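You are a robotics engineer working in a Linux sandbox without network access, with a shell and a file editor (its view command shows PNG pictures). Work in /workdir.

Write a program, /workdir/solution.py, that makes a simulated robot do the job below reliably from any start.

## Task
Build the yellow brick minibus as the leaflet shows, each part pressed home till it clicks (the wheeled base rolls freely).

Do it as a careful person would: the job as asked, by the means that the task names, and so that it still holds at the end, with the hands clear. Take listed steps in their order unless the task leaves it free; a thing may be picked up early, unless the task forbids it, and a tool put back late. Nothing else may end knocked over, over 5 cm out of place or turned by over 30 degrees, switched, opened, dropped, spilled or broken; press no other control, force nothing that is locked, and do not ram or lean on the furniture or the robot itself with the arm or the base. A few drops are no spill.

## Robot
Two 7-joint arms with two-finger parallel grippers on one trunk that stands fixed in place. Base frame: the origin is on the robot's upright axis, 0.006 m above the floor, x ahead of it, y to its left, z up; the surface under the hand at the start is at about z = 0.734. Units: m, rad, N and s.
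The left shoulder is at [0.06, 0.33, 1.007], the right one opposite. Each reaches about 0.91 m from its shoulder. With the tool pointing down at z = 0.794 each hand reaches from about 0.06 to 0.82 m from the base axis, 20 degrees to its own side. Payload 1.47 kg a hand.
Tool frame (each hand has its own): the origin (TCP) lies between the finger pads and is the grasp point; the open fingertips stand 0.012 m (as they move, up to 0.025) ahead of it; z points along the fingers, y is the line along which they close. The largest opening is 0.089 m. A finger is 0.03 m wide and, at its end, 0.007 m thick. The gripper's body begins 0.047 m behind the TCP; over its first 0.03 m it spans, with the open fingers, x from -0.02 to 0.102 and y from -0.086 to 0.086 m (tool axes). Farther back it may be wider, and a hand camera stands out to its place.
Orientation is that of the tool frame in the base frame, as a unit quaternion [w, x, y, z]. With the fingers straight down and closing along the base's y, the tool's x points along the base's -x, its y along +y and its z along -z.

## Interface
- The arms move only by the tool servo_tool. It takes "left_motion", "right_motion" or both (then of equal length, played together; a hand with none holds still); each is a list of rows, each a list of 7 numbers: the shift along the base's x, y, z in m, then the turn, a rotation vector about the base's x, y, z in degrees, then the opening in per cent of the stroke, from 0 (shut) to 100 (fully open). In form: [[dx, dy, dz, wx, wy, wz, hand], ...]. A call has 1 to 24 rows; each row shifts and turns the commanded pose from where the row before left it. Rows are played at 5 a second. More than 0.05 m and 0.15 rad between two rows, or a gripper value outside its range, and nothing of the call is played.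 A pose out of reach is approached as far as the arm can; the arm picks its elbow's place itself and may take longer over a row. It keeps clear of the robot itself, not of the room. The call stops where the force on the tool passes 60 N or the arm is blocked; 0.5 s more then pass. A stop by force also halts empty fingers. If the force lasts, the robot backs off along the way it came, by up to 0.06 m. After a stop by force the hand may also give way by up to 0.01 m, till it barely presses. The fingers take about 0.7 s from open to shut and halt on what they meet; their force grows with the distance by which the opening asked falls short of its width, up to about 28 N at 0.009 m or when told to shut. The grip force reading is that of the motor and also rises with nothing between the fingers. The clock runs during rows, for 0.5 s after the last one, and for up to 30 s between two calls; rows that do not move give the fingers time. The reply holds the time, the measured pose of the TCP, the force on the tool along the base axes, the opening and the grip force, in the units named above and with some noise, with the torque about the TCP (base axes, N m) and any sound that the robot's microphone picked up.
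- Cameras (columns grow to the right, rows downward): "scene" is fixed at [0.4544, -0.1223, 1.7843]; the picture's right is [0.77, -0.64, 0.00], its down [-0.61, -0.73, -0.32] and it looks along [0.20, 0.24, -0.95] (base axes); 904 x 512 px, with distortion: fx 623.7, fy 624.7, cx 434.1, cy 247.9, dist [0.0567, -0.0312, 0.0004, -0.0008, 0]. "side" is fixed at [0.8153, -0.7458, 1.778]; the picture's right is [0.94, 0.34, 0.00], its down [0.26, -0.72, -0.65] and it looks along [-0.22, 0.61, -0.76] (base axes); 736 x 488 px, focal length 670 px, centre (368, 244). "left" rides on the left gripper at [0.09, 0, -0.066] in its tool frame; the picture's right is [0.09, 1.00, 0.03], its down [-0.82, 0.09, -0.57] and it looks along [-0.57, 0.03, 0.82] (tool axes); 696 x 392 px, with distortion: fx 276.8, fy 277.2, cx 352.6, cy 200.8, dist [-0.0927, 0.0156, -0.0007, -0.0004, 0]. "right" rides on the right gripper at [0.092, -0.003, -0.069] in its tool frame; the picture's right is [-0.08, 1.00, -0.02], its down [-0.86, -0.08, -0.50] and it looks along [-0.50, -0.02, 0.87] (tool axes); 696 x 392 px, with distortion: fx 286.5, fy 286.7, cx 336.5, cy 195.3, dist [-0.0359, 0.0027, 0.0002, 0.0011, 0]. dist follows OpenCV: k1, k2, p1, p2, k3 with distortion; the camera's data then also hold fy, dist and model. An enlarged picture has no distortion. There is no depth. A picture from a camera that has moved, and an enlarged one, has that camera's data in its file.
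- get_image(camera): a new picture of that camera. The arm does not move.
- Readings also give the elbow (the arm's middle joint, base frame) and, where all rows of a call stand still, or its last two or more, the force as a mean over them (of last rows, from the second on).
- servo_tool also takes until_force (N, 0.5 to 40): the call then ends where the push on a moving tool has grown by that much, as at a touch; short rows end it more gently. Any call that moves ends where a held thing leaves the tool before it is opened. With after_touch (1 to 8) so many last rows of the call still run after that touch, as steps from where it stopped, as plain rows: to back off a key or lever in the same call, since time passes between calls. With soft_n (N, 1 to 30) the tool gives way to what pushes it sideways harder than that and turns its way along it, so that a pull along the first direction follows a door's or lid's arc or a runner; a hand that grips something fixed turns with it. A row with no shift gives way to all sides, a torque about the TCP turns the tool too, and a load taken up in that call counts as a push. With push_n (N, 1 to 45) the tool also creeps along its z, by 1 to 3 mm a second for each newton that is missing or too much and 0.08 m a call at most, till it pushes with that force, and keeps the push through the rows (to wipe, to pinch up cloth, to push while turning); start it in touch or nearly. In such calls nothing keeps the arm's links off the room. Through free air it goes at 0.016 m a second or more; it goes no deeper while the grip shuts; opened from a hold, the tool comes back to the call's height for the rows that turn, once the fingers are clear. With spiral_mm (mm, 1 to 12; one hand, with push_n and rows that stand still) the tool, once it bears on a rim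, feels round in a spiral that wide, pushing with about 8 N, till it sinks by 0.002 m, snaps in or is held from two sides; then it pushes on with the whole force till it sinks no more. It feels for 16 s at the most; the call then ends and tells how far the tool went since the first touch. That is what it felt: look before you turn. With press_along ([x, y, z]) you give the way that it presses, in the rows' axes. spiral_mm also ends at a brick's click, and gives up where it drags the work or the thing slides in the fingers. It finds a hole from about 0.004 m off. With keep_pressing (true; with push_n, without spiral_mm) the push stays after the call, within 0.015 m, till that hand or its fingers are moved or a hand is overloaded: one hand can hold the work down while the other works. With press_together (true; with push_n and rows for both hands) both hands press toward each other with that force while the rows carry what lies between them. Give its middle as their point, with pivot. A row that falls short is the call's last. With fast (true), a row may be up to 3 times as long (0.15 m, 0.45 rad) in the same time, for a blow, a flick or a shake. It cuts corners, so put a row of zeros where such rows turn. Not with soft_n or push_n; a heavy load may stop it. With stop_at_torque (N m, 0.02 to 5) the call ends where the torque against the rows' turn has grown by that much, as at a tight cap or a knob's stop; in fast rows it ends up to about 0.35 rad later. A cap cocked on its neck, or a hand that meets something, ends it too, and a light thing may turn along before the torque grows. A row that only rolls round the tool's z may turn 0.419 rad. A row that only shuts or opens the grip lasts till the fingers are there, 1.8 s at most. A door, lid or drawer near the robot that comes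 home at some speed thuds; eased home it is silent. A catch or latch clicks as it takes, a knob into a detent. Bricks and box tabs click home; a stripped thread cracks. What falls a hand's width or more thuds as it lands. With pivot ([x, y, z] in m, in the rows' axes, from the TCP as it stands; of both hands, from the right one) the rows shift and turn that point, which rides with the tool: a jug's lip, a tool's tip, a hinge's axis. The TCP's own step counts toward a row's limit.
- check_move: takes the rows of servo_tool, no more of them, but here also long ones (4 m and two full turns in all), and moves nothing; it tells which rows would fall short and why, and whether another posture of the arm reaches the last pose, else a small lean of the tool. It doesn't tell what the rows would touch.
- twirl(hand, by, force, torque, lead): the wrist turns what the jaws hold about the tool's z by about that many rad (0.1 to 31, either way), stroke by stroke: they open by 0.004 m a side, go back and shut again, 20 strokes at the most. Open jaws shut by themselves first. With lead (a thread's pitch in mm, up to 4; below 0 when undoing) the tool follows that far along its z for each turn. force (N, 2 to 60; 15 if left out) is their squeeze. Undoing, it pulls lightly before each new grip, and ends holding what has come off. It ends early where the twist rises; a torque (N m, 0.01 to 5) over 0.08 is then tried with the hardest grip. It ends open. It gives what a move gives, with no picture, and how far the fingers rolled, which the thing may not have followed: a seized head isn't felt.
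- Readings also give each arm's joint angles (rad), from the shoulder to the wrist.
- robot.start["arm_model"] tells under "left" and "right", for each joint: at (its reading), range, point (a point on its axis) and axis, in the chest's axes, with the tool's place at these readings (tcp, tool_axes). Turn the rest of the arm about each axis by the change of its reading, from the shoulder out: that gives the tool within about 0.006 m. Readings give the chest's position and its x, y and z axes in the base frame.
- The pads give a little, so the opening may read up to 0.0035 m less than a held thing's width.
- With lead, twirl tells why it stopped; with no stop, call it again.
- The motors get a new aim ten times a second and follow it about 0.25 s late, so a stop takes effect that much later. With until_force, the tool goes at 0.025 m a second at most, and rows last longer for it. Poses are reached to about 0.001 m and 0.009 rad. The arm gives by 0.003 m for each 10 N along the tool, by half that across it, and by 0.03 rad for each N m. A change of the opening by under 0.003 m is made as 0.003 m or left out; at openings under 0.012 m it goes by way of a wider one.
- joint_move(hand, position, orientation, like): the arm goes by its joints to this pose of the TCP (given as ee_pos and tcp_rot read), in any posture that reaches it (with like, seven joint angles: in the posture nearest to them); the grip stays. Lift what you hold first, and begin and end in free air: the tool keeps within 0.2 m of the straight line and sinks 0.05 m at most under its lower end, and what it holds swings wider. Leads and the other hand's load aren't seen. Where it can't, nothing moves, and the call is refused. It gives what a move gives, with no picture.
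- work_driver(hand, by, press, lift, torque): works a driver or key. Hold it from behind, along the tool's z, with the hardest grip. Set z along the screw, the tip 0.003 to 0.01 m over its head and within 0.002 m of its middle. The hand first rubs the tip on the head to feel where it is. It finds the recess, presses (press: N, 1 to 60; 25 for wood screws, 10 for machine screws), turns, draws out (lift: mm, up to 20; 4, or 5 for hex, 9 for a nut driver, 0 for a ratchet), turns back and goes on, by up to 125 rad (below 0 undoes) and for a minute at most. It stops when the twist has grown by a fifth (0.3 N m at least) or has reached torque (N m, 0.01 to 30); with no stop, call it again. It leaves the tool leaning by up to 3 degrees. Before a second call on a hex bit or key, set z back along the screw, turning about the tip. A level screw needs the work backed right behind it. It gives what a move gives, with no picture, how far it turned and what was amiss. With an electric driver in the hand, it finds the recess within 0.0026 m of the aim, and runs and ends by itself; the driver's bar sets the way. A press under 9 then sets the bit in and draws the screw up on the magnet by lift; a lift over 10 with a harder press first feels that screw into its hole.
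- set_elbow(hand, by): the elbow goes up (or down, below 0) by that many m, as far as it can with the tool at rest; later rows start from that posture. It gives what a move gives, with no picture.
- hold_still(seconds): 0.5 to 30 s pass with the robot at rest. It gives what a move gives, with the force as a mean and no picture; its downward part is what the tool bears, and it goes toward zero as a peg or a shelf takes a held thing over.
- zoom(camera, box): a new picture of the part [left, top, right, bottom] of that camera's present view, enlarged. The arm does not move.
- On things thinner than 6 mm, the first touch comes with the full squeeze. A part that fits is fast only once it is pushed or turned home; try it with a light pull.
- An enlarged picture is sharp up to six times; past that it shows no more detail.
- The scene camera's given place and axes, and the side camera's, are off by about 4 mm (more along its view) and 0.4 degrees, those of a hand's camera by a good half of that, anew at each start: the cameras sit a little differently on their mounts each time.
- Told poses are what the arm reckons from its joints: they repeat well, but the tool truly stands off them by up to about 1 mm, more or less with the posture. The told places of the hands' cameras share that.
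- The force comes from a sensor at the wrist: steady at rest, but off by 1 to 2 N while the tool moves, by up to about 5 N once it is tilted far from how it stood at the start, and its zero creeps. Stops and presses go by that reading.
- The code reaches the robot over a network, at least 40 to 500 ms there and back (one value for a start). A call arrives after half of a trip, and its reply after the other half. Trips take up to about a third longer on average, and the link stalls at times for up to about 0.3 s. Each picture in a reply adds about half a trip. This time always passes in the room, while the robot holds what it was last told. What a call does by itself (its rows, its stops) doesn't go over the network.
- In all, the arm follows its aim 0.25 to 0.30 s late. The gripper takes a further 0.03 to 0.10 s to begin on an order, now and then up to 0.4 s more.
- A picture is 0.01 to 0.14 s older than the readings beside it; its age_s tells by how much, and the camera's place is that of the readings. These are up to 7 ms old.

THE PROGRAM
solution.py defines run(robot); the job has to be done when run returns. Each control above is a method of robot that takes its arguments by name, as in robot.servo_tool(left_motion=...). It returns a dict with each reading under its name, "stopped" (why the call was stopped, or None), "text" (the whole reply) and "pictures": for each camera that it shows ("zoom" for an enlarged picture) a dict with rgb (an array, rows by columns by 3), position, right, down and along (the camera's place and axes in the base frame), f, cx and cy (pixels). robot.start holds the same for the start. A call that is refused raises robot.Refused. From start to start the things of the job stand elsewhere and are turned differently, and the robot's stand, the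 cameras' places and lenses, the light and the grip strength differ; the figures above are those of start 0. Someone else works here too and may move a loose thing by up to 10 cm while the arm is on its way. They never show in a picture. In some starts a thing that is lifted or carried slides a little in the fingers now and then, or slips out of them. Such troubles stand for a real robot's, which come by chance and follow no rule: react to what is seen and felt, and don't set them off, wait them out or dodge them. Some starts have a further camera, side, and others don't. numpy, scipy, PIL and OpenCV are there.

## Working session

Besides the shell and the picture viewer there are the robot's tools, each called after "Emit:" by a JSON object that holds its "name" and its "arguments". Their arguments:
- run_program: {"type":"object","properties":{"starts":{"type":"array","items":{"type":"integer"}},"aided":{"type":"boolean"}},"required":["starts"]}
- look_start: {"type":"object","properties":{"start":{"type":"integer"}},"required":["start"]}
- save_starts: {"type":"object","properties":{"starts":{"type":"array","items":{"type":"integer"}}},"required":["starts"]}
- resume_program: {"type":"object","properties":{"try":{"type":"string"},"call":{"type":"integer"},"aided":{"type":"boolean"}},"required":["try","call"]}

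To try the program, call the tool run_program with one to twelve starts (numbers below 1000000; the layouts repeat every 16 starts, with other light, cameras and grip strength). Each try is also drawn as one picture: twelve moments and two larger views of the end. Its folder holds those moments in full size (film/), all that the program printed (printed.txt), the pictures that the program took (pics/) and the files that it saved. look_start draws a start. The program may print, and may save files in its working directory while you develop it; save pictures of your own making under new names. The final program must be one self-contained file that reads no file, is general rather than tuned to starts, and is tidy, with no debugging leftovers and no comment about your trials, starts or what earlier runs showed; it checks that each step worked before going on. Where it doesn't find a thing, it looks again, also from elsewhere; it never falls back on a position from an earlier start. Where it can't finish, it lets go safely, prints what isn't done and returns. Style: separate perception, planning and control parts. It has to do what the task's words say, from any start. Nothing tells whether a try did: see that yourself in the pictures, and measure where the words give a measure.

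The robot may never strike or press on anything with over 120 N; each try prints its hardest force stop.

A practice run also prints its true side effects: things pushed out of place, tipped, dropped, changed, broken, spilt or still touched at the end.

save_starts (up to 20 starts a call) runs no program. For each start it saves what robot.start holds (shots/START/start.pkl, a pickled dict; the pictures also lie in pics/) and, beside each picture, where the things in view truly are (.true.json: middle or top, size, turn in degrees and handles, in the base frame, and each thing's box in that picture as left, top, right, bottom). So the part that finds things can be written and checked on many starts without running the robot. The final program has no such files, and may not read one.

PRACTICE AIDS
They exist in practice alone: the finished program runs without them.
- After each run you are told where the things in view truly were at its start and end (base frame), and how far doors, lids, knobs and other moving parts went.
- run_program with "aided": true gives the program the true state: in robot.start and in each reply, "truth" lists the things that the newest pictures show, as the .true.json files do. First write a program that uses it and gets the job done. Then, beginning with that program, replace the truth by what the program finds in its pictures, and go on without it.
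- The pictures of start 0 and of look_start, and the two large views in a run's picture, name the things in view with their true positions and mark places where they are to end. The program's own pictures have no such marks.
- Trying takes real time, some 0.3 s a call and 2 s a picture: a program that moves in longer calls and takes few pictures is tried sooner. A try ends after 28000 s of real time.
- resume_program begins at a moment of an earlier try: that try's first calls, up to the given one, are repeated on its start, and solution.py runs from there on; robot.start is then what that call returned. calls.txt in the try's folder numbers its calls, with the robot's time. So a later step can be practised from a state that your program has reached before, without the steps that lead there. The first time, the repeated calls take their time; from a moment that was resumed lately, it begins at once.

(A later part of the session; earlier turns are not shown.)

```bash
cd /workdir; cat > /tmp/l.py <<'EOF'
import json,glob,pickle
import numpy as np
for s in range(16):
    th={}
    for f in sorted(glob.glob(f'shots/{s}/pics/*.true.json')):
        for t in json.load(open(f))['things']:
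            th[(t['name'],tuple(t['centre']))]=t
    st=pickle.load(open(f'shots/{s}/start.pkl','rb'))
    print('---',s,list(st['pictures']),st['left_ee_pos'],st['right_ee_pos'], st['chest position'])
    for k,t in th.items():
        if 'wheel'==t['name'][-5:]: continue
        if s<4 or 'base' in t['name'] or t.get('tilt'): print('  ',t['name'],t['centre'],t.get('size'),t.get('yaw'),t.get('tilt'),t.get('foot_top_z'))
    print(len(th), sorted(set(k[0] for k in th)))
EOF
python3 /tmp/l.py
```

```text
--- 0 ['scene', 'right', 'left', 'side'] [0.4987, 0.2934, 1.0973] [0.4552, -0.0831, 1.0437] [-0.0001, -0.0001, 1.0069]
   dark grey wheeled base [0.63, 0.183, 0.752] [0.128, 0.09, 0.036] -72.0 0 [0.734, 0.77]
   yellow two-by-four brick [0.804, -0.136, 0.75] [0.064, 0.032, 0.023] -51.0 0 [0.738, 0.761]
   yellow two-by-four brick [0.557, 0.521, 0.75] [0.064, 0.032, 0.023] -7.0 0 [0.738, 0.761]
   white two-by-four brick [0.665, 0.002, 0.75] [0.064, 0.032, 0.023] 59.0 0 [0.738, 0.761]
   yellow two-by-four sloped brick [0.703, 0.508, 0.75] [0.032, 0.064, 0.023] 50.0 0 [0.738, 0.761]
   blue one-by-four window frame [0.719, -0.115, 0.759] [0.064, 0.016, 0.043] -135.0 0 [0.738, 0.781]
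   blue one-by-two window frame [0.599, 0.005, 0.759] [0.032, 0.016, 0.043] -158.0 0 [0.738, 0.781]
   blue one-by-two window frame [0.532, 0.389, 0.759] [0.032, 0.016, 0.043] 0.0 0 [0.738, 0.781]
   blue one-by-four window frame [0.667, -0.113, 0.759] [0.064, 0.016, 0.043] 86.0 0 [0.738, 0.781]
   yellow two-by-four brick [0.582, -0.094, 0.75] [0.064, 0.032, 0.023] 96.0 0 [0.738, 0.761]
   white two-by-four brick [0.738, -0.209, 0.75] [0.064, 0.032, 0.023] 171.0 0 [0.738, 0.761]
   yellow two-by-four brick [0.608, 0.367, 0.75] [0.064, 0.032, 0.023] 176.0 0 [0.738, 0.761]
   orange round brick [0.542, 0.454, 0.75] [0.032, 0.032, 0.023] 59.0 0 [0.738, 0.761]
16 ['blue one-by-four window frame', 'blue one-by-two window frame', 'dark grey wheeled base', 'orange round brick', 'toy wheel', 'white two-by-four brick', 'yellow two-by-four brick', 'yellow two-by-four sloped brick']
--- 1 ['scene', 'right', 'left', 'side'] [0.4797, 0.4561, 1.0497] [0.3889, -0.0453, 1.0712] [-0.0001, 0.0, 1.0071]
   dark grey wheeled base [0.72, 0.135, 0.758] [0.128, 0.09, 0.036] 110.0 0 [0.739, 0.776]
   yellow two-by-four brick [0.63, -0.265, 0.755] [0.064, 0.032, 0.023] -64.0 0 [0.743, 0.767]
   yellow two-by-four brick [0.695, -0.17, 0.755] [0.064, 0.032, 0.023] 105.0 0 [0.743, 0.767]
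   white two-by-four brick [0.579, 0.521, 0.755] [0.064, 0.032, 0.023] 116.0 0 [0.743, 0.767]
   yellow two-by-four sloped brick [0.621, -0.055, 0.755] [0.032, 0.064, 0.023] 177.0 0 [0.743, 0.767]
   blue one-by-four window frame [0.678, 0.514, 0.765] [0.064, 0.016, 0.043] -78.0 0 [0.743, 0.786]
   blue one-by-two window frame [0.601, 0.304, 0.765] [0.032, 0.016, 0.043] 42.0 0 [0.743, 0.786]
   blue one-by-two window frame [0.592, -0.219, 0.765] [0.032, 0.016, 0.043] 14.0 0 [0.743, 0.786]
   blue one-by-four window frame [0.638, 0.414, 0.765] [0.064, 0.016, 0.043] 75.0 0 [0.743, 0.786]
   yellow two-by-four brick [0.563, 0.39, 0.755] [0.064, 0.032, 0.023] 100.0 0 [0.743, 0.767]
   white two-by-four brick [0.623, 0.536, 0.755] [0.064, 0.032, 0.023] 117.0 0 [0.743, 0.767]
   yellow two-by-four brick [0.712, 0.307, 0.755] [0.064, 0.032, 0.023] 14.0 0 [0.743, 0.767]
   orange round brick [0.605, -0.166, 0.755] [0.032, 0.032, 0.023] -96.0 0 [0.743, 0.767]
   left brick tray [0.668, 0.43, 0.747] [0.3, 0.285, 0.016] -90.0 0 [0.739, 0.755]
14 ['blue one-by-four window frame', 'blue one-by-two window frame', 'dark grey wheeled base', 'left brick tray', 'orange round brick', 'white two-by-four brick', 'yellow two-by-four brick', 'yellow two-by-four sloped brick']
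--- 2 ['scene', 'right', 'left', 'side'] [0.4664, 0.3236, 1.0368] [0.4764, -0.6345, 1.0033] [0.0001, 0.0001, 1.0073]
   dark grey wheeled base [0.69, 0.114, 0.764] [0.128, 0.09, 0.036] 74.0 0 [0.746, 0.782]
   yellow two-by-four brick [0.525, 0.446, 0.762] [0.064, 0.032, 0.023] 143.0 0 [0.75, 0.773]
   yellow two-by-four brick [0.646, 0.258, 0.762] [0.064, 0.032, 0.023] -173.0 0 [0.75, 0.773]
   white two-by-four brick [0.696, -0.218, 0.762] [0.064, 0.032, 0.023] -59.0 0 [0.75, 0.773]
   yellow two-by-four sloped brick [0.783, -0.143, 0.762] [0.032, 0.064, 0.023] -12.0 0 [0.75, 0.773]
   blue one-by-four window frame [0.647, 0.378, 0.771] [0.064, 0.016, 0.043] 125.0 0 [0.75, 0.793]
   blue one-by-two window frame [0.687, 0.313, 0.771] [0.032, 0.016, 0.043] -155.0 0 [0.75, 0.793]
   blue one-by-two window frame [0.635, -0.286, 0.771] [0.032, 0.016, 0.043] 36.0 0 [0.75, 0.793]
   blue one-by-four window frame [0.592, 0.483, 0.771] [0.064, 0.016, 0.043] 91.0 0 [0.75, 0.793]
   yellow two-by-four brick [0.524, 0.36, 0.762] [0.064, 0.032, 0.023] 64.0 0 [0.75, 0.773]
   white two-by-four brick [0.611, 0.553, 0.758] [0.064, 0.032, 0.023] 6.0 0 [0.746, 0.769]
   yellow two-by-four brick [0.688, -0.311, 0.762] [0.064, 0.032, 0.023] 18.0 0 [0.75, 0.773]
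   orange round brick [0.609, -0.217, 0.762] [0.032, 0.032, 0.023] -90.0 0 [0.75, 0.773]
   crayons [0.563, -0.743, 0.755] [0.088, 0.052, 0.018] 3.0 0 [0.746, 0.764]
   clay [0.675, -0.75, 0.764] [0.07, 0.036, 0.021] -78.0 90 [0.746, 0.782]
   left brick tray [0.628, 0.386, 0.754] [0.3, 0.285, 0.016] -81.0 0 [0.746, 0.762]
16 ['blue one-by-four window frame', 'blue one-by-two window frame', 'clay', 'crayons', 'dark grey wheeled base', 'left brick tray', 'orange round brick', 'white two-by-four brick', 'yellow two-by-four brick', 'yellow two-by-four sloped brick']
--- 3 ['scene', 'right', 'left', 'side'] [0.3293, 0.6263, 1.1116] [0.437, -0.1533, 1.0502] [-0.0001, 0.0, 1.007]
   dark grey wheeled base [0.666, 0.071, 0.766] [0.128, 0.09, 0.036] -42.0 0 [0.748, 0.784]
   yellow two-by-four brick [0.627, 0.356, 0.764] [0.064, 0.032, 0.023] -86.0 0 [0.752, 0.775]
   yellow two-by-four brick [0.627, -0.14, 0.764] [0.064, 0.032, 0.023] -92.0 0 [0.752, 0.775]
   white two-by-four brick [0.726, -0.179, 0.764] [0.064, 0.032, 0.023] 172.0 0 [0.752, 0.775]
   yellow two-by-four sloped brick [0.691, 0.423, 0.764] [0.032, 0.064, 0.023] -33.0 0 [0.752, 0.775]
   blue one-by-four window frame [0.759, 0.419, 0.773] [0.064, 0.016, 0.043] 80.0 0 [0.752, 0.794]
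   blue one-by-two window frame [0.674, 0.242, 0.773] [0.032, 0.016, 0.043] -15.0 0 [0.752, 0.794]
   blue one-by-two window frame [0.575, -0.285, 0.773] [0.032, 0.016, 0.043] 174.0 0 [0.752, 0.794]
   blue one-by-four window frame [0.709, 0.311, 0.773] [0.064, 0.016, 0.043] -3.0 0 [0.752, 0.794]
   yellow two-by-four brick [0.814, 0.354, 0.764] [0.064, 0.032, 0.023] 152.0 0 [0.752, 0.775]
   white two-by-four brick [0.731, 0.254, 0.764] [0.064, 0.032, 0.023] 115.0 0 [0.752, 0.775]
   yellow two-by-four brick [0.627, -0.332, 0.764] [0.064, 0.032, 0.023] -50.0 0 [0.752, 0.775]
   orange round brick [0.594, -0.219, 0.764] [0.032, 0.032, 0.023] 148.0 0 [0.752, 0.775]
   right brick tray [0.703, -0.241, 0.756] [0.3, 0.285, 0.016] -105.0 0 [0.748, 0.764]
16 ['blue one-by-four window frame', 'blue one-by-two window frame', 'dark grey wheeled base', 'orange round brick', 'right brick tray', 'toy wheel', 'white two-by-four brick', 'yellow two-by-four brick', 'yellow two-by-four sloped brick']
--- 4 ['scene', 'right', 'left', 'side'] [0.4508, 0.3245, 1.0419] [0.444, -0.13, 1.0623] [0.0001, 0.0002, 1.007]
   dark grey wheeled base [0.631, 0.089, 0.761] [0.128, 0.09, 0.036] -11.0 0 [0.743, 0.779]
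16 ['blue one-by-four window frame', 'blue one-by-two window frame', 'dark grey wheeled base', 'left brick tray', 'orange round brick', 'toy wheel', 'white two-by-four brick', 'yellow two-by-four brick', 'yellow two-by-four sloped brick']
--- 5 ['scene', 'right', 'left', 'side'] [0.4148, 0.2056, 1.0536] [0.374, -0.1155, 1.0717] [0.0, 0.0, 1.0071]
   dark grey wheeled base [0.536, 0.134, 0.768] [0.128, 0.09, 0.036] 14.0 0 [0.75, 0.786]
16 ['blue one-by-four window frame', 'blue one-by-two window frame', 'dark grey wheeled base', 'orange round brick', 'toy wheel', 'white two-by-four brick', 'yellow two-by-four brick', 'yellow two-by-four sloped brick']
--- 6 ['scene', 'right', 'left', 'side'] [0.5289, 0.0747, 1.1085] [0.5671, -0.3155, 1.0139] [-0.0002, -0.0001, 1.0069]
   dark grey wheeled base [0.506, -0.044, 0.763] [0.128, 0.09, 0.036] -12.0 0 [0.745, 0.781]
16 ['blue one-by-four window frame', 'blue one-by-two window frame', 'dark grey wheeled base', 'left brick tray', 'orange round brick', 'toy wheel', 'white two-by-four brick', 'yellow two-by-four brick', 'yellow two-by-four sloped brick']
--- 7 ['scene', 'right', 'left', 'side'] [0.4009, 0.2318, 1.104] [0.4352, -0.1587, 1.0524] [0.0, 0.0001, 1.007]
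   dark grey wheeled base [0.631, 0.064, 0.761] [0.128, 0.09, 0.036] 79.0 0 [0.743, 0.78]
16 ['blue one-by-four window frame', 'blue one-by-two window frame', 'dark grey wheeled base', 'orange round brick', 'right brick tray', 'toy wheel', 'white two-by-four brick', 'yellow two-by-four brick', 'yellow two-by-four sloped brick']
--- 8 ['scene', 'right', 'left', 'side'] [0.3255, 0.63, 1.0284] [0.4366, -0.1538, 1.0155] [-0.0001, 0.0, 1.0071]
   dark grey wheeled base [0.685, 0.053, 0.754] [0.128, 0.09, 0.036] 109.0 0 [0.736, 0.772]
16 ['blue one-by-four window frame', 'blue one-by-two window frame', 'dark grey wheeled base', 'orange round brick', 'right brick tray', 'toy wheel', 'white two-by-four brick', 'yellow two-by-four brick', 'yellow two-by-four sloped brick']
--- 9 ['scene', 'right', 'left', 'side'] [0.3948, 0.2412, 1.0621] [0.4593, -0.6573, 1.0811] [-0.0003, -0.0001, 1.0071]
   dark grey wheeled base [0.606, 0.057, 0.753] [0.128, 0.09, 0.036] -30.0 0 [0.735, 0.771]
   crayons [0.534, -0.818, 0.761] [0.088, 0.052, 0.018] 0.0 90 [0.735, 0.787]
16 ['blue one-by-four window frame', 'blue one-by-two window frame', 'crayons', 'dark grey wheeled base', 'orange round brick', 'toy wheel', 'white two-by-four brick', 'yellow two-by-four brick', 'yellow two-by-four sloped brick']
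--- 10 ['scene', 'right', 'left', 'side'] [0.4203, 0.1949, 1.0465] [0.4339, -0.1613, 1.0303] [-0.0002, -0.0001, 1.0069]
   dark grey wheeled base [0.599, 0.054, 0.757] [0.128, 0.09, 0.036] 103.0 0 [0.739, 0.776]
16 ['blue one-by-four window frame', 'blue one-by-two window frame', 'dark grey wheeled base', 'orange round brick', 'toy wheel', 'white two-by-four brick', 'yellow two-by-four brick', 'yellow two-by-four sloped brick']
--- 11 ['scene', 'right', 'left', 'side'] [0.3707, 0.1269, 1.0818] [0.5381, -0.2717, 1.0094] [-0.0001, -0.0001, 1.0071]
   dark grey wheeled base [0.671, 0.045, 0.75] [0.128, 0.09, 0.036] 69.0 0 [0.732, 0.768]
16 ['blue one-by-four window frame', 'blue one-by-two window frame', 'dark grey wheeled base', 'left brick tray', 'orange round brick', 'toy wheel', 'white two-by-four brick', 'yellow two-by-four brick', 'yellow two-by-four sloped brick']
--- 12 ['scene', 'right', 'left', 'side'] [0.4225, 0.1888, 1.0202] [0.3518, -0.6045, 1.0008] [-0.0001, 0.0001, 1.0069]
   dark grey wheeled base [0.725, 0.038, 0.75] [0.128, 0.09, 0.036] -152.0 0 [0.732, 0.768]
16 ['blue one-by-four window frame', 'blue one-by-two window frame', 'crayons', 'dark grey wheeled base', 'orange round brick', 'right brick tray', 'toy wheel', 'white two-by-four brick', 'yellow two-by-four brick', 'yellow two-by-four sloped brick']
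--- 13 ['scene', 'right', 'left', 'side'] [0.4456, 0.1253, 1.0054] [0.4193, -0.2752, 1.0182] [-0.0, -0.0, 1.0069]
   dark grey wheeled base [0.632, -0.01, 0.768] [0.128, 0.09, 0.036] 129.0 0 [0.75, 0.786]
16 ['blue one-by-four window frame', 'blue one-by-two window frame', 'dark grey wheeled base', 'orange round brick', 'right brick tray', 'toy wheel', 'white two-by-four brick', 'yellow two-by-four brick', 'yellow two-by-four sloped brick']
--- 14 ['scene', 'right', 'left', 'side'] [0.4222, 0.1899, 1.0657] [0.4526, -0.2036, 1.0344] [-0.0, -0.0001, 1.0071]
   dark grey wheeled base [0.677, 0.122, 0.757] [0.128, 0.09, 0.036] -125.0 0 [0.739, 0.775]
16 ['blue one-by-four window frame', 'blue one-by-two window frame', 'dark grey wheeled base', 'left brick tray', 'orange round brick', 'toy wheel', 'white two-by-four brick', 'yellow two-by-four brick', 'yellow two-by-four sloped brick']
--- 15 ['scene', 'right', 'left', 'side'] [0.467, 0.4523, 1.0104] [0.4213, -0.5018, 1.0583] [-0.0, -0.0, 1.0071]
   dark grey wheeled base [0.735, 0.144, 0.767] [0.128, 0.09, 0.036] 123.0 0 [0.749, 0.785]
16 ['blue one-by-four window frame', 'blue one-by-two window frame', 'crayons', 'dark grey wheeled base', 'left brick tray', 'orange round brick', 'toy wheel', 'white two-by-four brick', 'yellow two-by-four brick', 'yellow two-by-four sloped brick']
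```

```bash
cd /workdir; ls runs/003_start0 runs/003_start0/*/; cat runs/003_start0/calls.txt; cat runs/003_start0/pics/*zoom.json
```

```text
runs/003_start0:
calls.txt
film
film.png
pics
printed.txt
solution.py

runs/003_start0/film/:
00_0s.png
01_0s.png
02_0s.png
03_0s.png
04_0s.png
05_0s.png
06_2s.png
07_2s.png
08_2s.png
09_2s.png
10_2s.png
11_2s.png

runs/003_start0/pics/:
000_left.json
000_left.png
000_right.json
000_right.png
000_scene.json
000_scene.png
000_side.json
000_side.png
001_zoom.json
001_zoom.png
002_zoom.json
002_zoom.png
003_zoom.json
003_zoom.png
004_zoom.json
004_zoom.png
005_zoom.json
005_zoom.png
006_zoom.json
006_zoom.png
007_zoom.json
007_zoom.png
008_zoom.json
008_zoom.png
1 0.1 s zoom
2 0.3 s zoom
3 0.6 s zoom
4 0.8 s zoom
5 1.0 s zoom
6 1.3 s zoom
7 1.5 s zoom
8 1.8 s zoom
{"position": [0.4544, -0.1223, 1.7843], "right": [0.7682, -0.6402, 0.0], "down": [-0.6075, -0.7289, -0.3158], "along": [0.2022, 0.2426, -0.9488], "f": 1345.7, "cx": 225.3, "cy": 529.8, "age_s": 0.068}{"position": [0.4544, -0.1223, 1.7843], "right": [0.7682, -0.6402, 0.0], "down": [-0.6075, -0.7289, -0.3158], "along": [0.2022, 0.2426, -0.9488], "f": 3607.2, "cx": 245.1, "cy": 1420.7, "age_s": 0.074}{"position": [0.4544, -0.1223, 1.7843], "right": [0.7682, -0.6402, 0.0], "down": [-0.6075, -0.7289, -0.3158], "along": [0.2022, 0.2426, -0.9488], "f": 3225.9, "cx": -246.5, "cy": 1168.8, "age_s": 0.08}{"position": [0.4544, -0.1223, 1.7843], "right": [0.7682, -0.6402, 0.0], "down": [-0.6075, -0.7289, -0.3158], "along": [0.2022, 0.2426, -0.9488], "f": 3220.7, "cx": -501.4, "cy": 962.7, "age_s": 0.076}{"position": [0.4544, -0.1223, 1.7843], "right": [0.7682, -0.6402, 0.0], "down": [-0.6075, -0.7289, -0.3158], "along": [0.2022, 0.2426, -0.9488], "f": 3223.3, "cx": 266.8, "cy": 965.2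, "age_s": 0.095}{"position": [0.4544, -0.1223, 1.7843], "right": [0.7682, -0.6402, 0.0], "down": [-0.6075, -0.7289, -0.3158], "along": [0.2022, 0.2426, -0.9488], "f": 2919.7, "cx": -88.8, "cy": 596.4, "age_s": 0.067}{"position": [0.4083, 0.2934, 1.1646], "right": [-0.096, 0.9949, -0.0307], "down": [0.8155, 0.0963, 0.5707], "along": [0.5708, 0.0297, -0.8206], "f": 664.5, "cx": 473.5, "cy": -106.6, "age_s": 0.084}{"position": [0.4083, 0.2934, 1.1646], "right": [-0.096, 0.9949, -0.0307], "down": [0.8155, 0.0963, 0.5707], "along": [0.5708, 0.0298, -0.8206], "f": 1163.7, "cx": 661.8, "cy": 392.6, "age_s": 0.083}
```

View /workdir/runs/003_start0/pics/001_zoom.png

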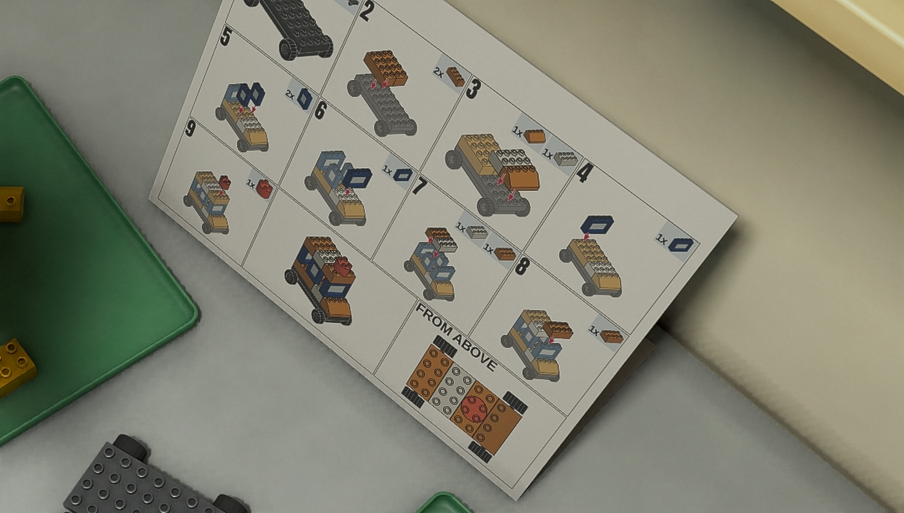

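View /workdir/runs/003_start0/pics/007_zoom.png

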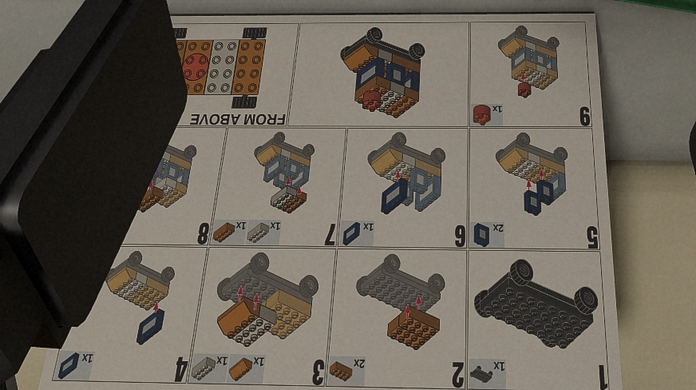

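View /workdir/runs/003_start0/pics/008_zoom.png

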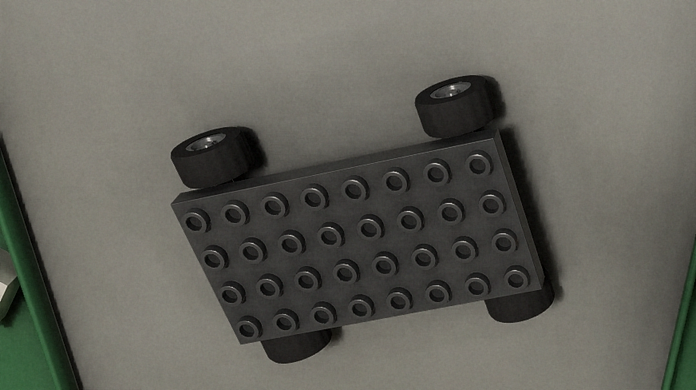

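View /workdir/runs/003_start0/film.png

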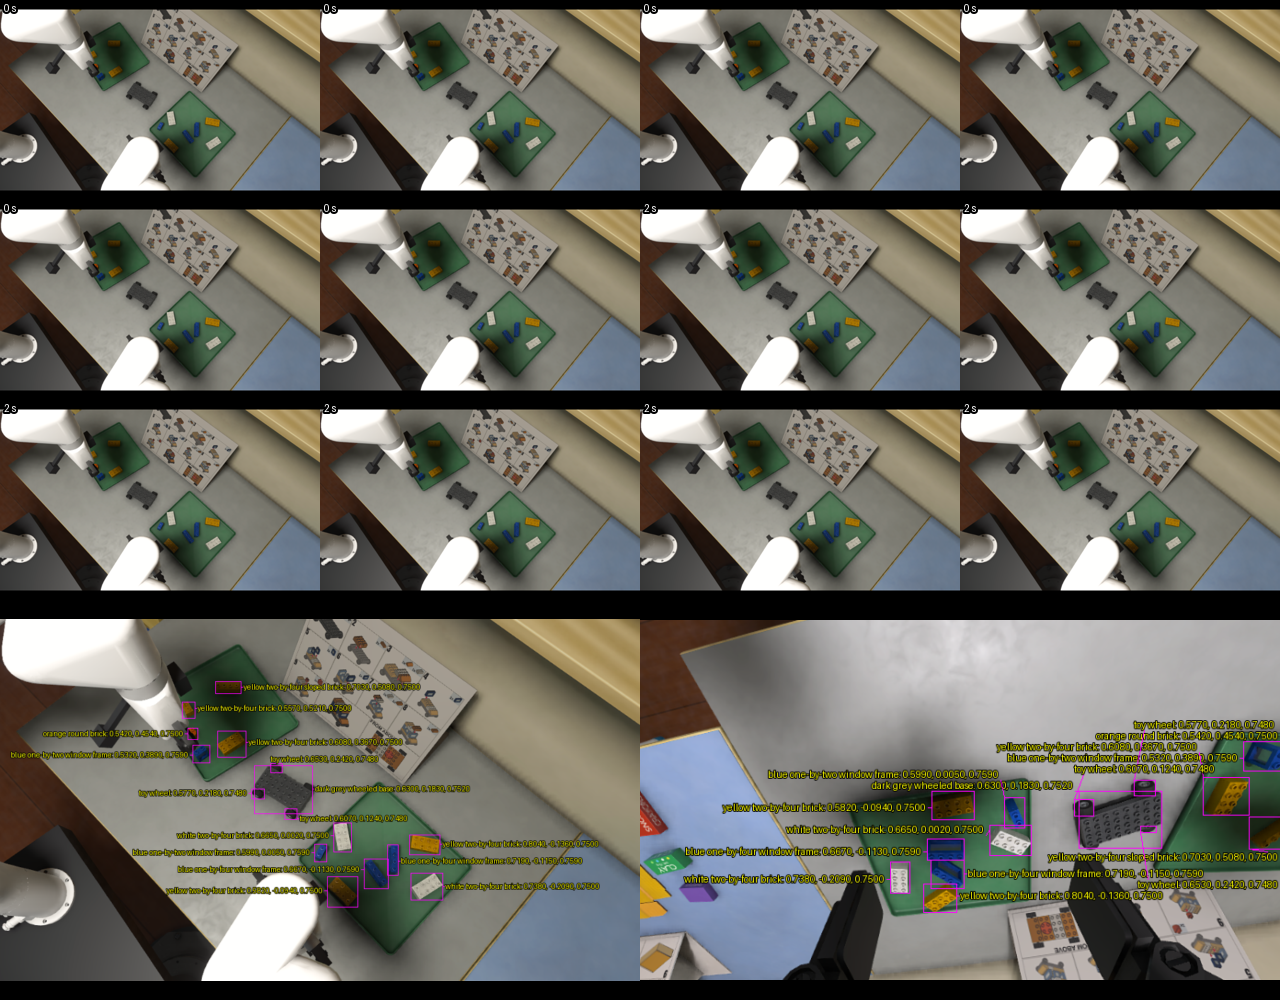

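```bash
cd /workdir; cat > solution.py <<'EOF'
import numpy as np
from PIL import Image
def run(robot):
    # tilt left hand toward the leaflet
    r=robot.servo_tool(left_motion=[[0.02,-0.008,-0.003,0,0,1.0,100]]*10)
    print(r['text'], r.keys(), list(r['pictures']))
    r=robot.get_image(camera='left')
    print(r['text'], r.keys())
EOF
```

```text
(no output)
```

Emit:
{"name": "run_program", "arguments": {"starts": [0], "aided": true}}

```text
start 0: the program ran to its end; ended at 3 s after 2 calls; force stops 0; side effects: none; picture: runs/004_start0/film.png
truly, at the start (base frame, m): dark grey wheeled base middle [0.63, 0.183, 0.752], turned -72.0 degrees; yellow two-by-four brick middle [0.804, -0.136, 0.75], turned -51.0 degrees; yellow two-by-four brick middle [0.557, 0.521, 0.75], turned -7.0 degrees; white two-by-four brick middle [0.665, 0.002, 0.75], turned 59.0 degrees; yellow two-by-four sloped brick middle [0.703, 0.508, 0.75], turned 50.0 degrees; blue one-by-four window frame middle [0.719, -0.115, 0.759], turned -135.0 degrees; blue one-by-two window frame middle [0.599, 0.005, 0.759], turned -158.0 degrees; blue one-by-two window frame middle [0.532, 0.389, 0.759], turned 0.0 degrees; blue one-by-four window frame middle [0.667, -0.113, 0.759], turned 86.0 degrees; yellow two-by-four brick middle [0.582, -0.094, 0.75], turned 96.0 degrees; white two-by-four brick middle [0.738, -0.209, 0.75], turned 171.0 degrees; yellow two-by-four brick middle [0.608, 0.367, 0.75], turned 176.0 degrees; orange round brick middle [0.542, 0.454, 0.75], turned 59.0 degrees; toy wheel middle [0.577, 0.218, 0.748], turned to 0.0 degrees (shut 0.0, open 360.0); toy wheel middle [0.653, 0.242, 0.748], turned to 0.0 degrees (shut 0.0, open 360.0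); toy wheel middle [0.607, 0.124, 0.748], turned to 0.0 degrees (shut 0.0, open 360.0)
truly, at the end (base frame, m): dark grey wheeled base middle [0.63, 0.183, 0.752], turned -72.0 degrees; yellow two-by-four brick middle [0.804, -0.136, 0.75], turned -51.0 degrees; yellow two-by-four brick middle [0.557, 0.521, 0.75], turned -7.0 degrees; white two-by-four brick middle [0.665, 0.002, 0.75], turned 59.0 degrees; yellow two-by-four sloped brick middle [0.703, 0.508, 0.75], turned 50.0 degrees; blue one-by-four window frame middle [0.719, -0.115, 0.759], turned -135.0 degrees; blue one-by-two window frame middle [0.599, 0.005, 0.759], turned -158.0 degrees; blue one-by-two window frame middle [0.532, 0.389, 0.759], turned 0.0 degrees; blue one-by-four window frame middle [0.667, -0.113, 0.759], turned 86.0 degrees; yellow two-by-four brick middle [0.582, -0.094, 0.75], turned 96.0 degrees; white two-by-four brick middle [0.738, -0.209, 0.75], turned 171.0 degrees; yellow two-by-four brick middle [0.608, 0.367, 0.75], turned 176.0 degrees; orange round brick middle [0.542, 0.454, 0.75], turned 59.0 degrees; toy wheel middle [0.653, 0.242, 0.748], turned to 0.0 degrees (shut 0.0, open 360.0); toy wheel middle [0.683, 0.149, 0.748], turned to 0.0 degrees (shut 0.0, open 360.0); toy wheel middle [0.577, 0.218, 0.748], turned to 0.0 degrees (shut 0.0, open 360.0)
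truly, parts that move: toy wheel turns from 0 (shut) to 360 (open) degrees: 0 at the start, 0 to 0 on the way, 0 at the end; toy wheel turns from 0 (shut) to 360 (open) degrees: 0 at the start, 0 to 0 on the way, 0 at the end; toy wheel turns from 0 (shut) to 360 (open) degrees: 0 at the start, 0 to 0 on the way, 0 at the end; toy wheel turns from 0 (shut) to 360 (open) degrees: 0 at the start, 0 to 0 on the way, 0 at the end
time_s: 3.0
left_ee_pos: [0.697, 0.2133, 1.0659]
left_tcp_rot: [0.005, -0.086, 0.996, -0.003]
left_force: [-0.2, -0.2, 0.1]
left_wrist_torque: [0.01, -0.03, 0.0]
left_grip_width: 0.0887
left_gripper_force: 0.1
left_joint angles: [3.026, -0.991, -1.881, 0.522, -1.014, 1.915, -2.552]
left_elbow: [0.3179, 0.3089, 1.154]
right_ee_pos: [0.4552, -0.0835, 1.0437]
right_tcp_rot: [0.0, 0.0, 1.0, 0.0]
right_force: [0.1, -0.1, 0.0]
right_wrist_torque: [0.01, 0.01, 0.01]
right_grip_width: 0.0887
right_gripper_force: 0.1
right_joint angles: [0.496, -0.045, 0.059, 1.873, 0.003, 1.314, -2.587]
right_elbow: [0.0931, -0.3091, 1.302]
left joints allow a turn about the tool's z of: [0.0, 0.0]
chest position: [-0.0001, -0.0001, 1.0069]
chest axes: [[1.0, -0.0001, 0.0001], [0.0001, 1.0, 0.0], [-0.0001, 0.0, 1.0]] dict_keys(['stopped', 'text', 'time_s', 'left_ee_pos', 'left_tcp_rot', 'left_force', 'left_wrist_torque', 'left_grip_width', 'left_gripper_force', 'left_joint angles', 'left_elbow', 'right_ee_pos', 'right_tcp_rot', 'right_force', 'right_wrist_torque', 'right_grip_width', 'right_gripper_force', 'right_joint angles', 'right_elbow', "left joints allow a turn about the tool's z of", 'chest position', 'chest axes', 'truth', 'pictures']) []
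taken dict_keys(['stopped', 'text', 'taken', 'truth', 'pictures'])
```

View /workdir/runs/004_start0/pics/001_left.png

```text
The path /workdir/runs/004_start0/pics/001_left.png does not exist. Please provide a valid path.
```

```bash
cd /workdir; ls runs/004_start0/pics; cat runs/004_start0/pics/002_left.json
```

```text
000_left.json
000_left.png
000_right.json
000_right.png
000_scene.json
000_scene.png
000_side.json
000_side.png
002_left.json
002_left.png
{"position": [0.6074, 0.1981, 1.1324], "right": [-0.2661, 0.9632, -0.0377], "down": [0.7812, 0.2383, 0.5771], "along": [0.5648, 0.1241, -0.8158], "f": 276.8, "cx": 352.6, "cy": 200.8, "fy": 277.2, "dist": [-0.0927, 0.0156, -0.0007, -0.0004, 0], "model": "radial", "age_s": 0.081}
```

View /workdir/runs/004_start0/pics/002_left.png

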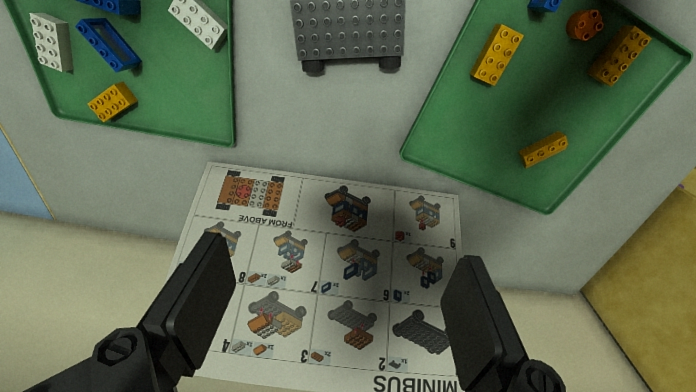

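```bash
cd /workdir; cat > solution.py <<'EOF'
import numpy as np
from PIL import Image
def run(robot):
    r=robot.servo_tool(left_motion=[[0.019,-0.006,-0.008,0,-2.8,1.2,100]]*10)
    r=robot.get_image(camera='left')
    W=696;H=392
    for j in range(4):
        for i in range(3):
            x=190+i*105; y=20+j*58
            robot.zoom(camera='left',box=[x,y,x+140,y+79])
EOF
```

```text
(no output)
```

Emit:
{"name": "run_program", "arguments": {"starts": [0], "aided": true}}

```text
start 0: the program ran to its end; ended at 6 s after 14 calls; force stops 0; side effects: none; picture: runs/005_start0/film.png
truly, at the start (base frame, m): dark grey wheeled base middle [0.63, 0.183, 0.752], turned -72.0 degrees; yellow two-by-four brick middle [0.804, -0.136, 0.75], turned -51.0 degrees; yellow two-by-four brick middle [0.557, 0.521, 0.75], turned -7.0 degrees; white two-by-four brick middle [0.665, 0.002, 0.75], turned 59.0 degrees; yellow two-by-four sloped brick middle [0.703, 0.508, 0.75], turned 50.0 degrees; blue one-by-four window frame middle [0.719, -0.115, 0.759], turned -135.0 degrees; blue one-by-two window frame middle [0.599, 0.005, 0.759], turned -158.0 degrees; blue one-by-two window frame middle [0.532, 0.389, 0.759], turned 0.0 degrees; blue one-by-four window frame middle [0.667, -0.113, 0.759], turned 86.0 degrees; yellow two-by-four brick middle [0.582, -0.094, 0.75], turned 96.0 degrees; white two-by-four brick middle [0.738, -0.209, 0.75], turned 171.0 degrees; yellow two-by-four brick middle [0.608, 0.367, 0.75], turned 176.0 degrees; orange round brick middle [0.542, 0.454, 0.75], turned 59.0 degrees; toy wheel middle [0.577, 0.218, 0.748], turned to 0.0 degrees (shut 0.0, open 360.0); toy wheel middle [0.653, 0.242, 0.748],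 turned to 0.0 degrees (shut 0.0, open 360.0); toy wheel middle [0.607, 0.124, 0.748], turned to 0.0 degrees (shut 0.0, open 360.0)
truly, at the end (base frame, m): dark grey wheeled base middle [0.63, 0.183, 0.752], turned -72.0 degrees; yellow two-by-four brick middle [0.804, -0.136, 0.75], turned -51.0 degrees; yellow two-by-four brick middle [0.557, 0.521, 0.75], turned -7.0 degrees; white two-by-four brick middle [0.665, 0.002, 0.75], turned 59.0 degrees; yellow two-by-four sloped brick middle [0.703, 0.508, 0.75], turned 50.0 degrees; blue one-by-four window frame middle [0.719, -0.115, 0.759], turned -135.0 degrees; blue one-by-two window frame middle [0.599, 0.005, 0.759], turned -158.0 degrees; blue one-by-two window frame middle [0.532, 0.389, 0.759], turned 0.0 degrees; blue one-by-four window frame middle [0.667, -0.113, 0.759], turned 86.0 degrees; yellow two-by-four brick middle [0.582, -0.094, 0.75], turned 96.0 degrees; white two-by-four brick middle [0.738, -0.209, 0.75], turned 171.0 degrees; yellow two-by-four brick middle [0.608, 0.367, 0.75], turned 176.0 degrees; orange round brick middle [0.542, 0.454, 0.75], turned 59.0 degrees; toy wheel middle [0.653, 0.242, 0.748], turned to 0.0 degrees (shut 0.0, open 360.0); toy wheel middle [0.683, 0.149, 0.748], turned to 0.0 degrees (shut 0.0, open 360.0); toy wheel middle [0.577, 0.218, 0.748], turned to 0.0 degrees (shut 0.0, open 360.0)
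truly, parts that move: toy wheel turns from 0 (shut) to 360 (open) degrees: 0 at the start, 0 to 0 on the way, 0 at the end; toy wheel turns from 0 (shut) to 360 (open) degrees: 0 at the start, 0 to 0 on the way, 0 at the end; toy wheel turns from 0 (shut) to 360 (open) degrees: 0 at the start, 0 to 0 on the way, 0 at the end; toy wheel turns from 0 (shut) to 360 (open) degrees: 0 at the start, 0 to 0 on the way, 0 at the end
```

View /workdir/runs/005_start0/pics/002_left.png

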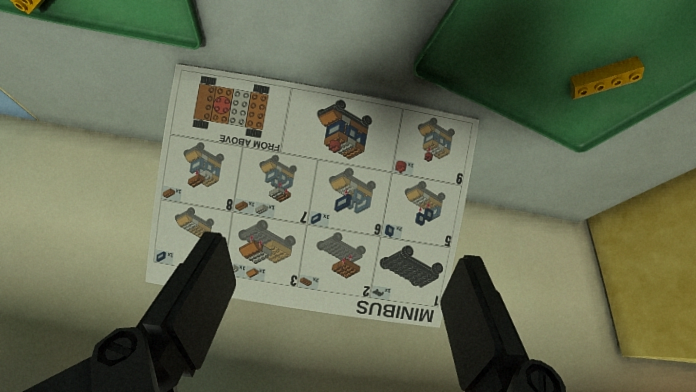

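```bash
cd /workdir; cat > solution.py <<'EOF'
import numpy as np
from PIL import Image
def run(robot):
    r=robot.servo_tool(left_motion=[[0.019,-0.006,-0.008,0,-2.8,1.2,100]]*10)
    C={1:(410,265),2:(338,255),3:(265,245),5:(425,203),6:(352,192),7:(277,180),8:(203,167),9:(435,138),10:(343,130),11:(230,103)}
    for k,(x,y) in C.items():
        r=robot.zoom(camera='left',box=[x-58,y-33,x+58,y+33])
        Image.fromarray(r['pictures']['zoom']['rgb'][::-1,::-1]).save(f'panel{k}.png')
    r=robot.servo_tool(left_motion=[[0.0,-0.01,0,0,0,0,100]]*10)
    r=robot.get_image(camera='left')
    x,y=285,225
    r=robot.zoom(camera='left',box=[x-80,y-45,x+80,y+45])
    Image.fromarray(r['pictures']['zoom']['rgb'][::-1,::-1]).save(f'panel4.png')
EOF
```

```text
(no output)
```

Emit:
{"name": "run_program", "arguments": {"starts": [0], "aided": true}}

```text
start 0: the program ran to its end; ended at 10 s after 14 calls; force stops 0; side effects: none; picture: runs/006_start0/film.png
truly, at the start (base frame, m): dark grey wheeled base middle [0.63, 0.183, 0.752], turned -72.0 degrees; yellow two-by-four brick middle [0.804, -0.136, 0.75], turned -51.0 degrees; yellow two-by-four brick middle [0.557, 0.521, 0.75], turned -7.0 degrees; white two-by-four brick middle [0.665, 0.002, 0.75], turned 59.0 degrees; yellow two-by-four sloped brick middle [0.703, 0.508, 0.75], turned 50.0 degrees; blue one-by-four window frame middle [0.719, -0.115, 0.759], turned -135.0 degrees; blue one-by-two window frame middle [0.599, 0.005, 0.759], turned -158.0 degrees; blue one-by-two window frame middle [0.532, 0.389, 0.759], turned 0.0 degrees; blue one-by-four window frame middle [0.667, -0.113, 0.759], turned 86.0 degrees; yellow two-by-four brick middle [0.582, -0.094, 0.75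], turned 96.0 degrees; white two-by-four brick middle [0.738, -0.209, 0.75], turned 171.0 degrees; yellow two-by-four brick middle [0.608, 0.367, 0.75], turned 176.0 degrees; orange round brick middle [0.542, 0.454, 0.75], turned 59.0 degrees; toy wheel middle [0.577, 0.218, 0.748], turned to 0.0 degrees (shut 0.0, open 360.0); toy wheel middle [0.653, 0.242, 0.748], turned to 0.0 degrees (shut 0.0, open 360.0); toy wheel middle [0.607, 0.124, 0.748], turned to 0.0 degrees (shut 0.0, open 360.0)
truly, at the end (base frame, m): dark grey wheeled base middle [0.63, 0.183, 0.752], turned -72.0 degrees; yellow two-by-four brick middle [0.804, -0.136, 0.75], turned -51.0 degrees; yellow two-by-four brick middle [0.557, 0.521, 0.75], turned -7.0 degrees; white two-by-four brick middle [0.665, 0.002, 0.75], turned 59.0 degrees; yellow two-by-four sloped brick middle [0.703, 0.508, 0.75], turned 50.0 degrees; blue one-by-four window frame middle [0.719, -0.115, 0.759], turned -135.0 degrees; blue one-by-two window frame middle [0.599, 0.005, 0.759], turned -158.0 degrees; blue one-by-two window frame middle [0.532, 0.389, 0.759], turned 0.0 degrees; blue one-by-four window frame middle [0.667, -0.113, 0.759], turned 86.0 degrees; yellow two-by-four brick middle [0.582, -0.094, 0.75], turned 96.0 degrees; white two-by-four brick middle [0.738, -0.209, 0.75], turned 171.0 degrees; yellow two-by-four brick middle [0.608, 0.367, 0.75], turned 176.0 degrees; orange round brick middle [0.542, 0.454, 0.75], turned 59.0 degrees; toy wheel middle [0.683, 0.149, 0.748], turned to 0.0 degrees (shut 0.0, open 360.0); toy wheel middle [0.607, 0.124, 0.748], turned to 0.0 degrees (shut 0.0, open 360.0); toy wheel middle [0.653, 0.242, 0.748], turned to 0.0 degrees (shut 0.0, open 360.0)
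truly, parts that move: toy wheel turns from 0 (shut) to 360 (open) degrees: 0 at the start, 0 to 0 on the way, 0 at the end; toy wheel turns from 0 (shut) to 360 (open) degrees: 0 at the start, 0 to 0 on the way, 0 at the end; toy wheel turns from 0 (shut) to 360 (open) degrees: 0 at the start, 0 to 0 on the way, 0 at the end; toy wheel turns from 0 (shut) to 360 (open) degrees: 0 at the start, 0 to 0 on the way, 0 at the end
```

```bash
cd /workdir; ls runs/006_start0; cd runs/006_start0; python3 -c "
from PIL import Image, ImageOps
import glob,numpy as np
def L(k):
    f=glob.glob(f'**/panel{k}.png',recursive=True)[0]
    a=np.array(Image.open(f)).astype(float); a=np.clip((a/150)**0.8*240,0,255).astype('uint8'); return a
for n,ks in enumerate([(2,3,4,5),(6,7,8,9),(1,10,11,11)]):
    a=[L(k) for k in ks]
    h=min(x.shape[0] for x in a); w=min(x.shape[1] for x in a); a=[x[:h,:w] for x in a]
    Image.fromarray(np.vstack([np.hstack(a[:2]),np.hstack(a[2:])])).save(f'/workdir/pics/leaf{n}.png')
"
```

```text
calls.txt
film
film.png
panel1.png
panel10.png
panel11.png
panel2.png
panel3.png
panel4.png
panel5.png
panel6.png
panel7.png
panel8.png
panel9.png
pics
printed.txt
solution.py
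```

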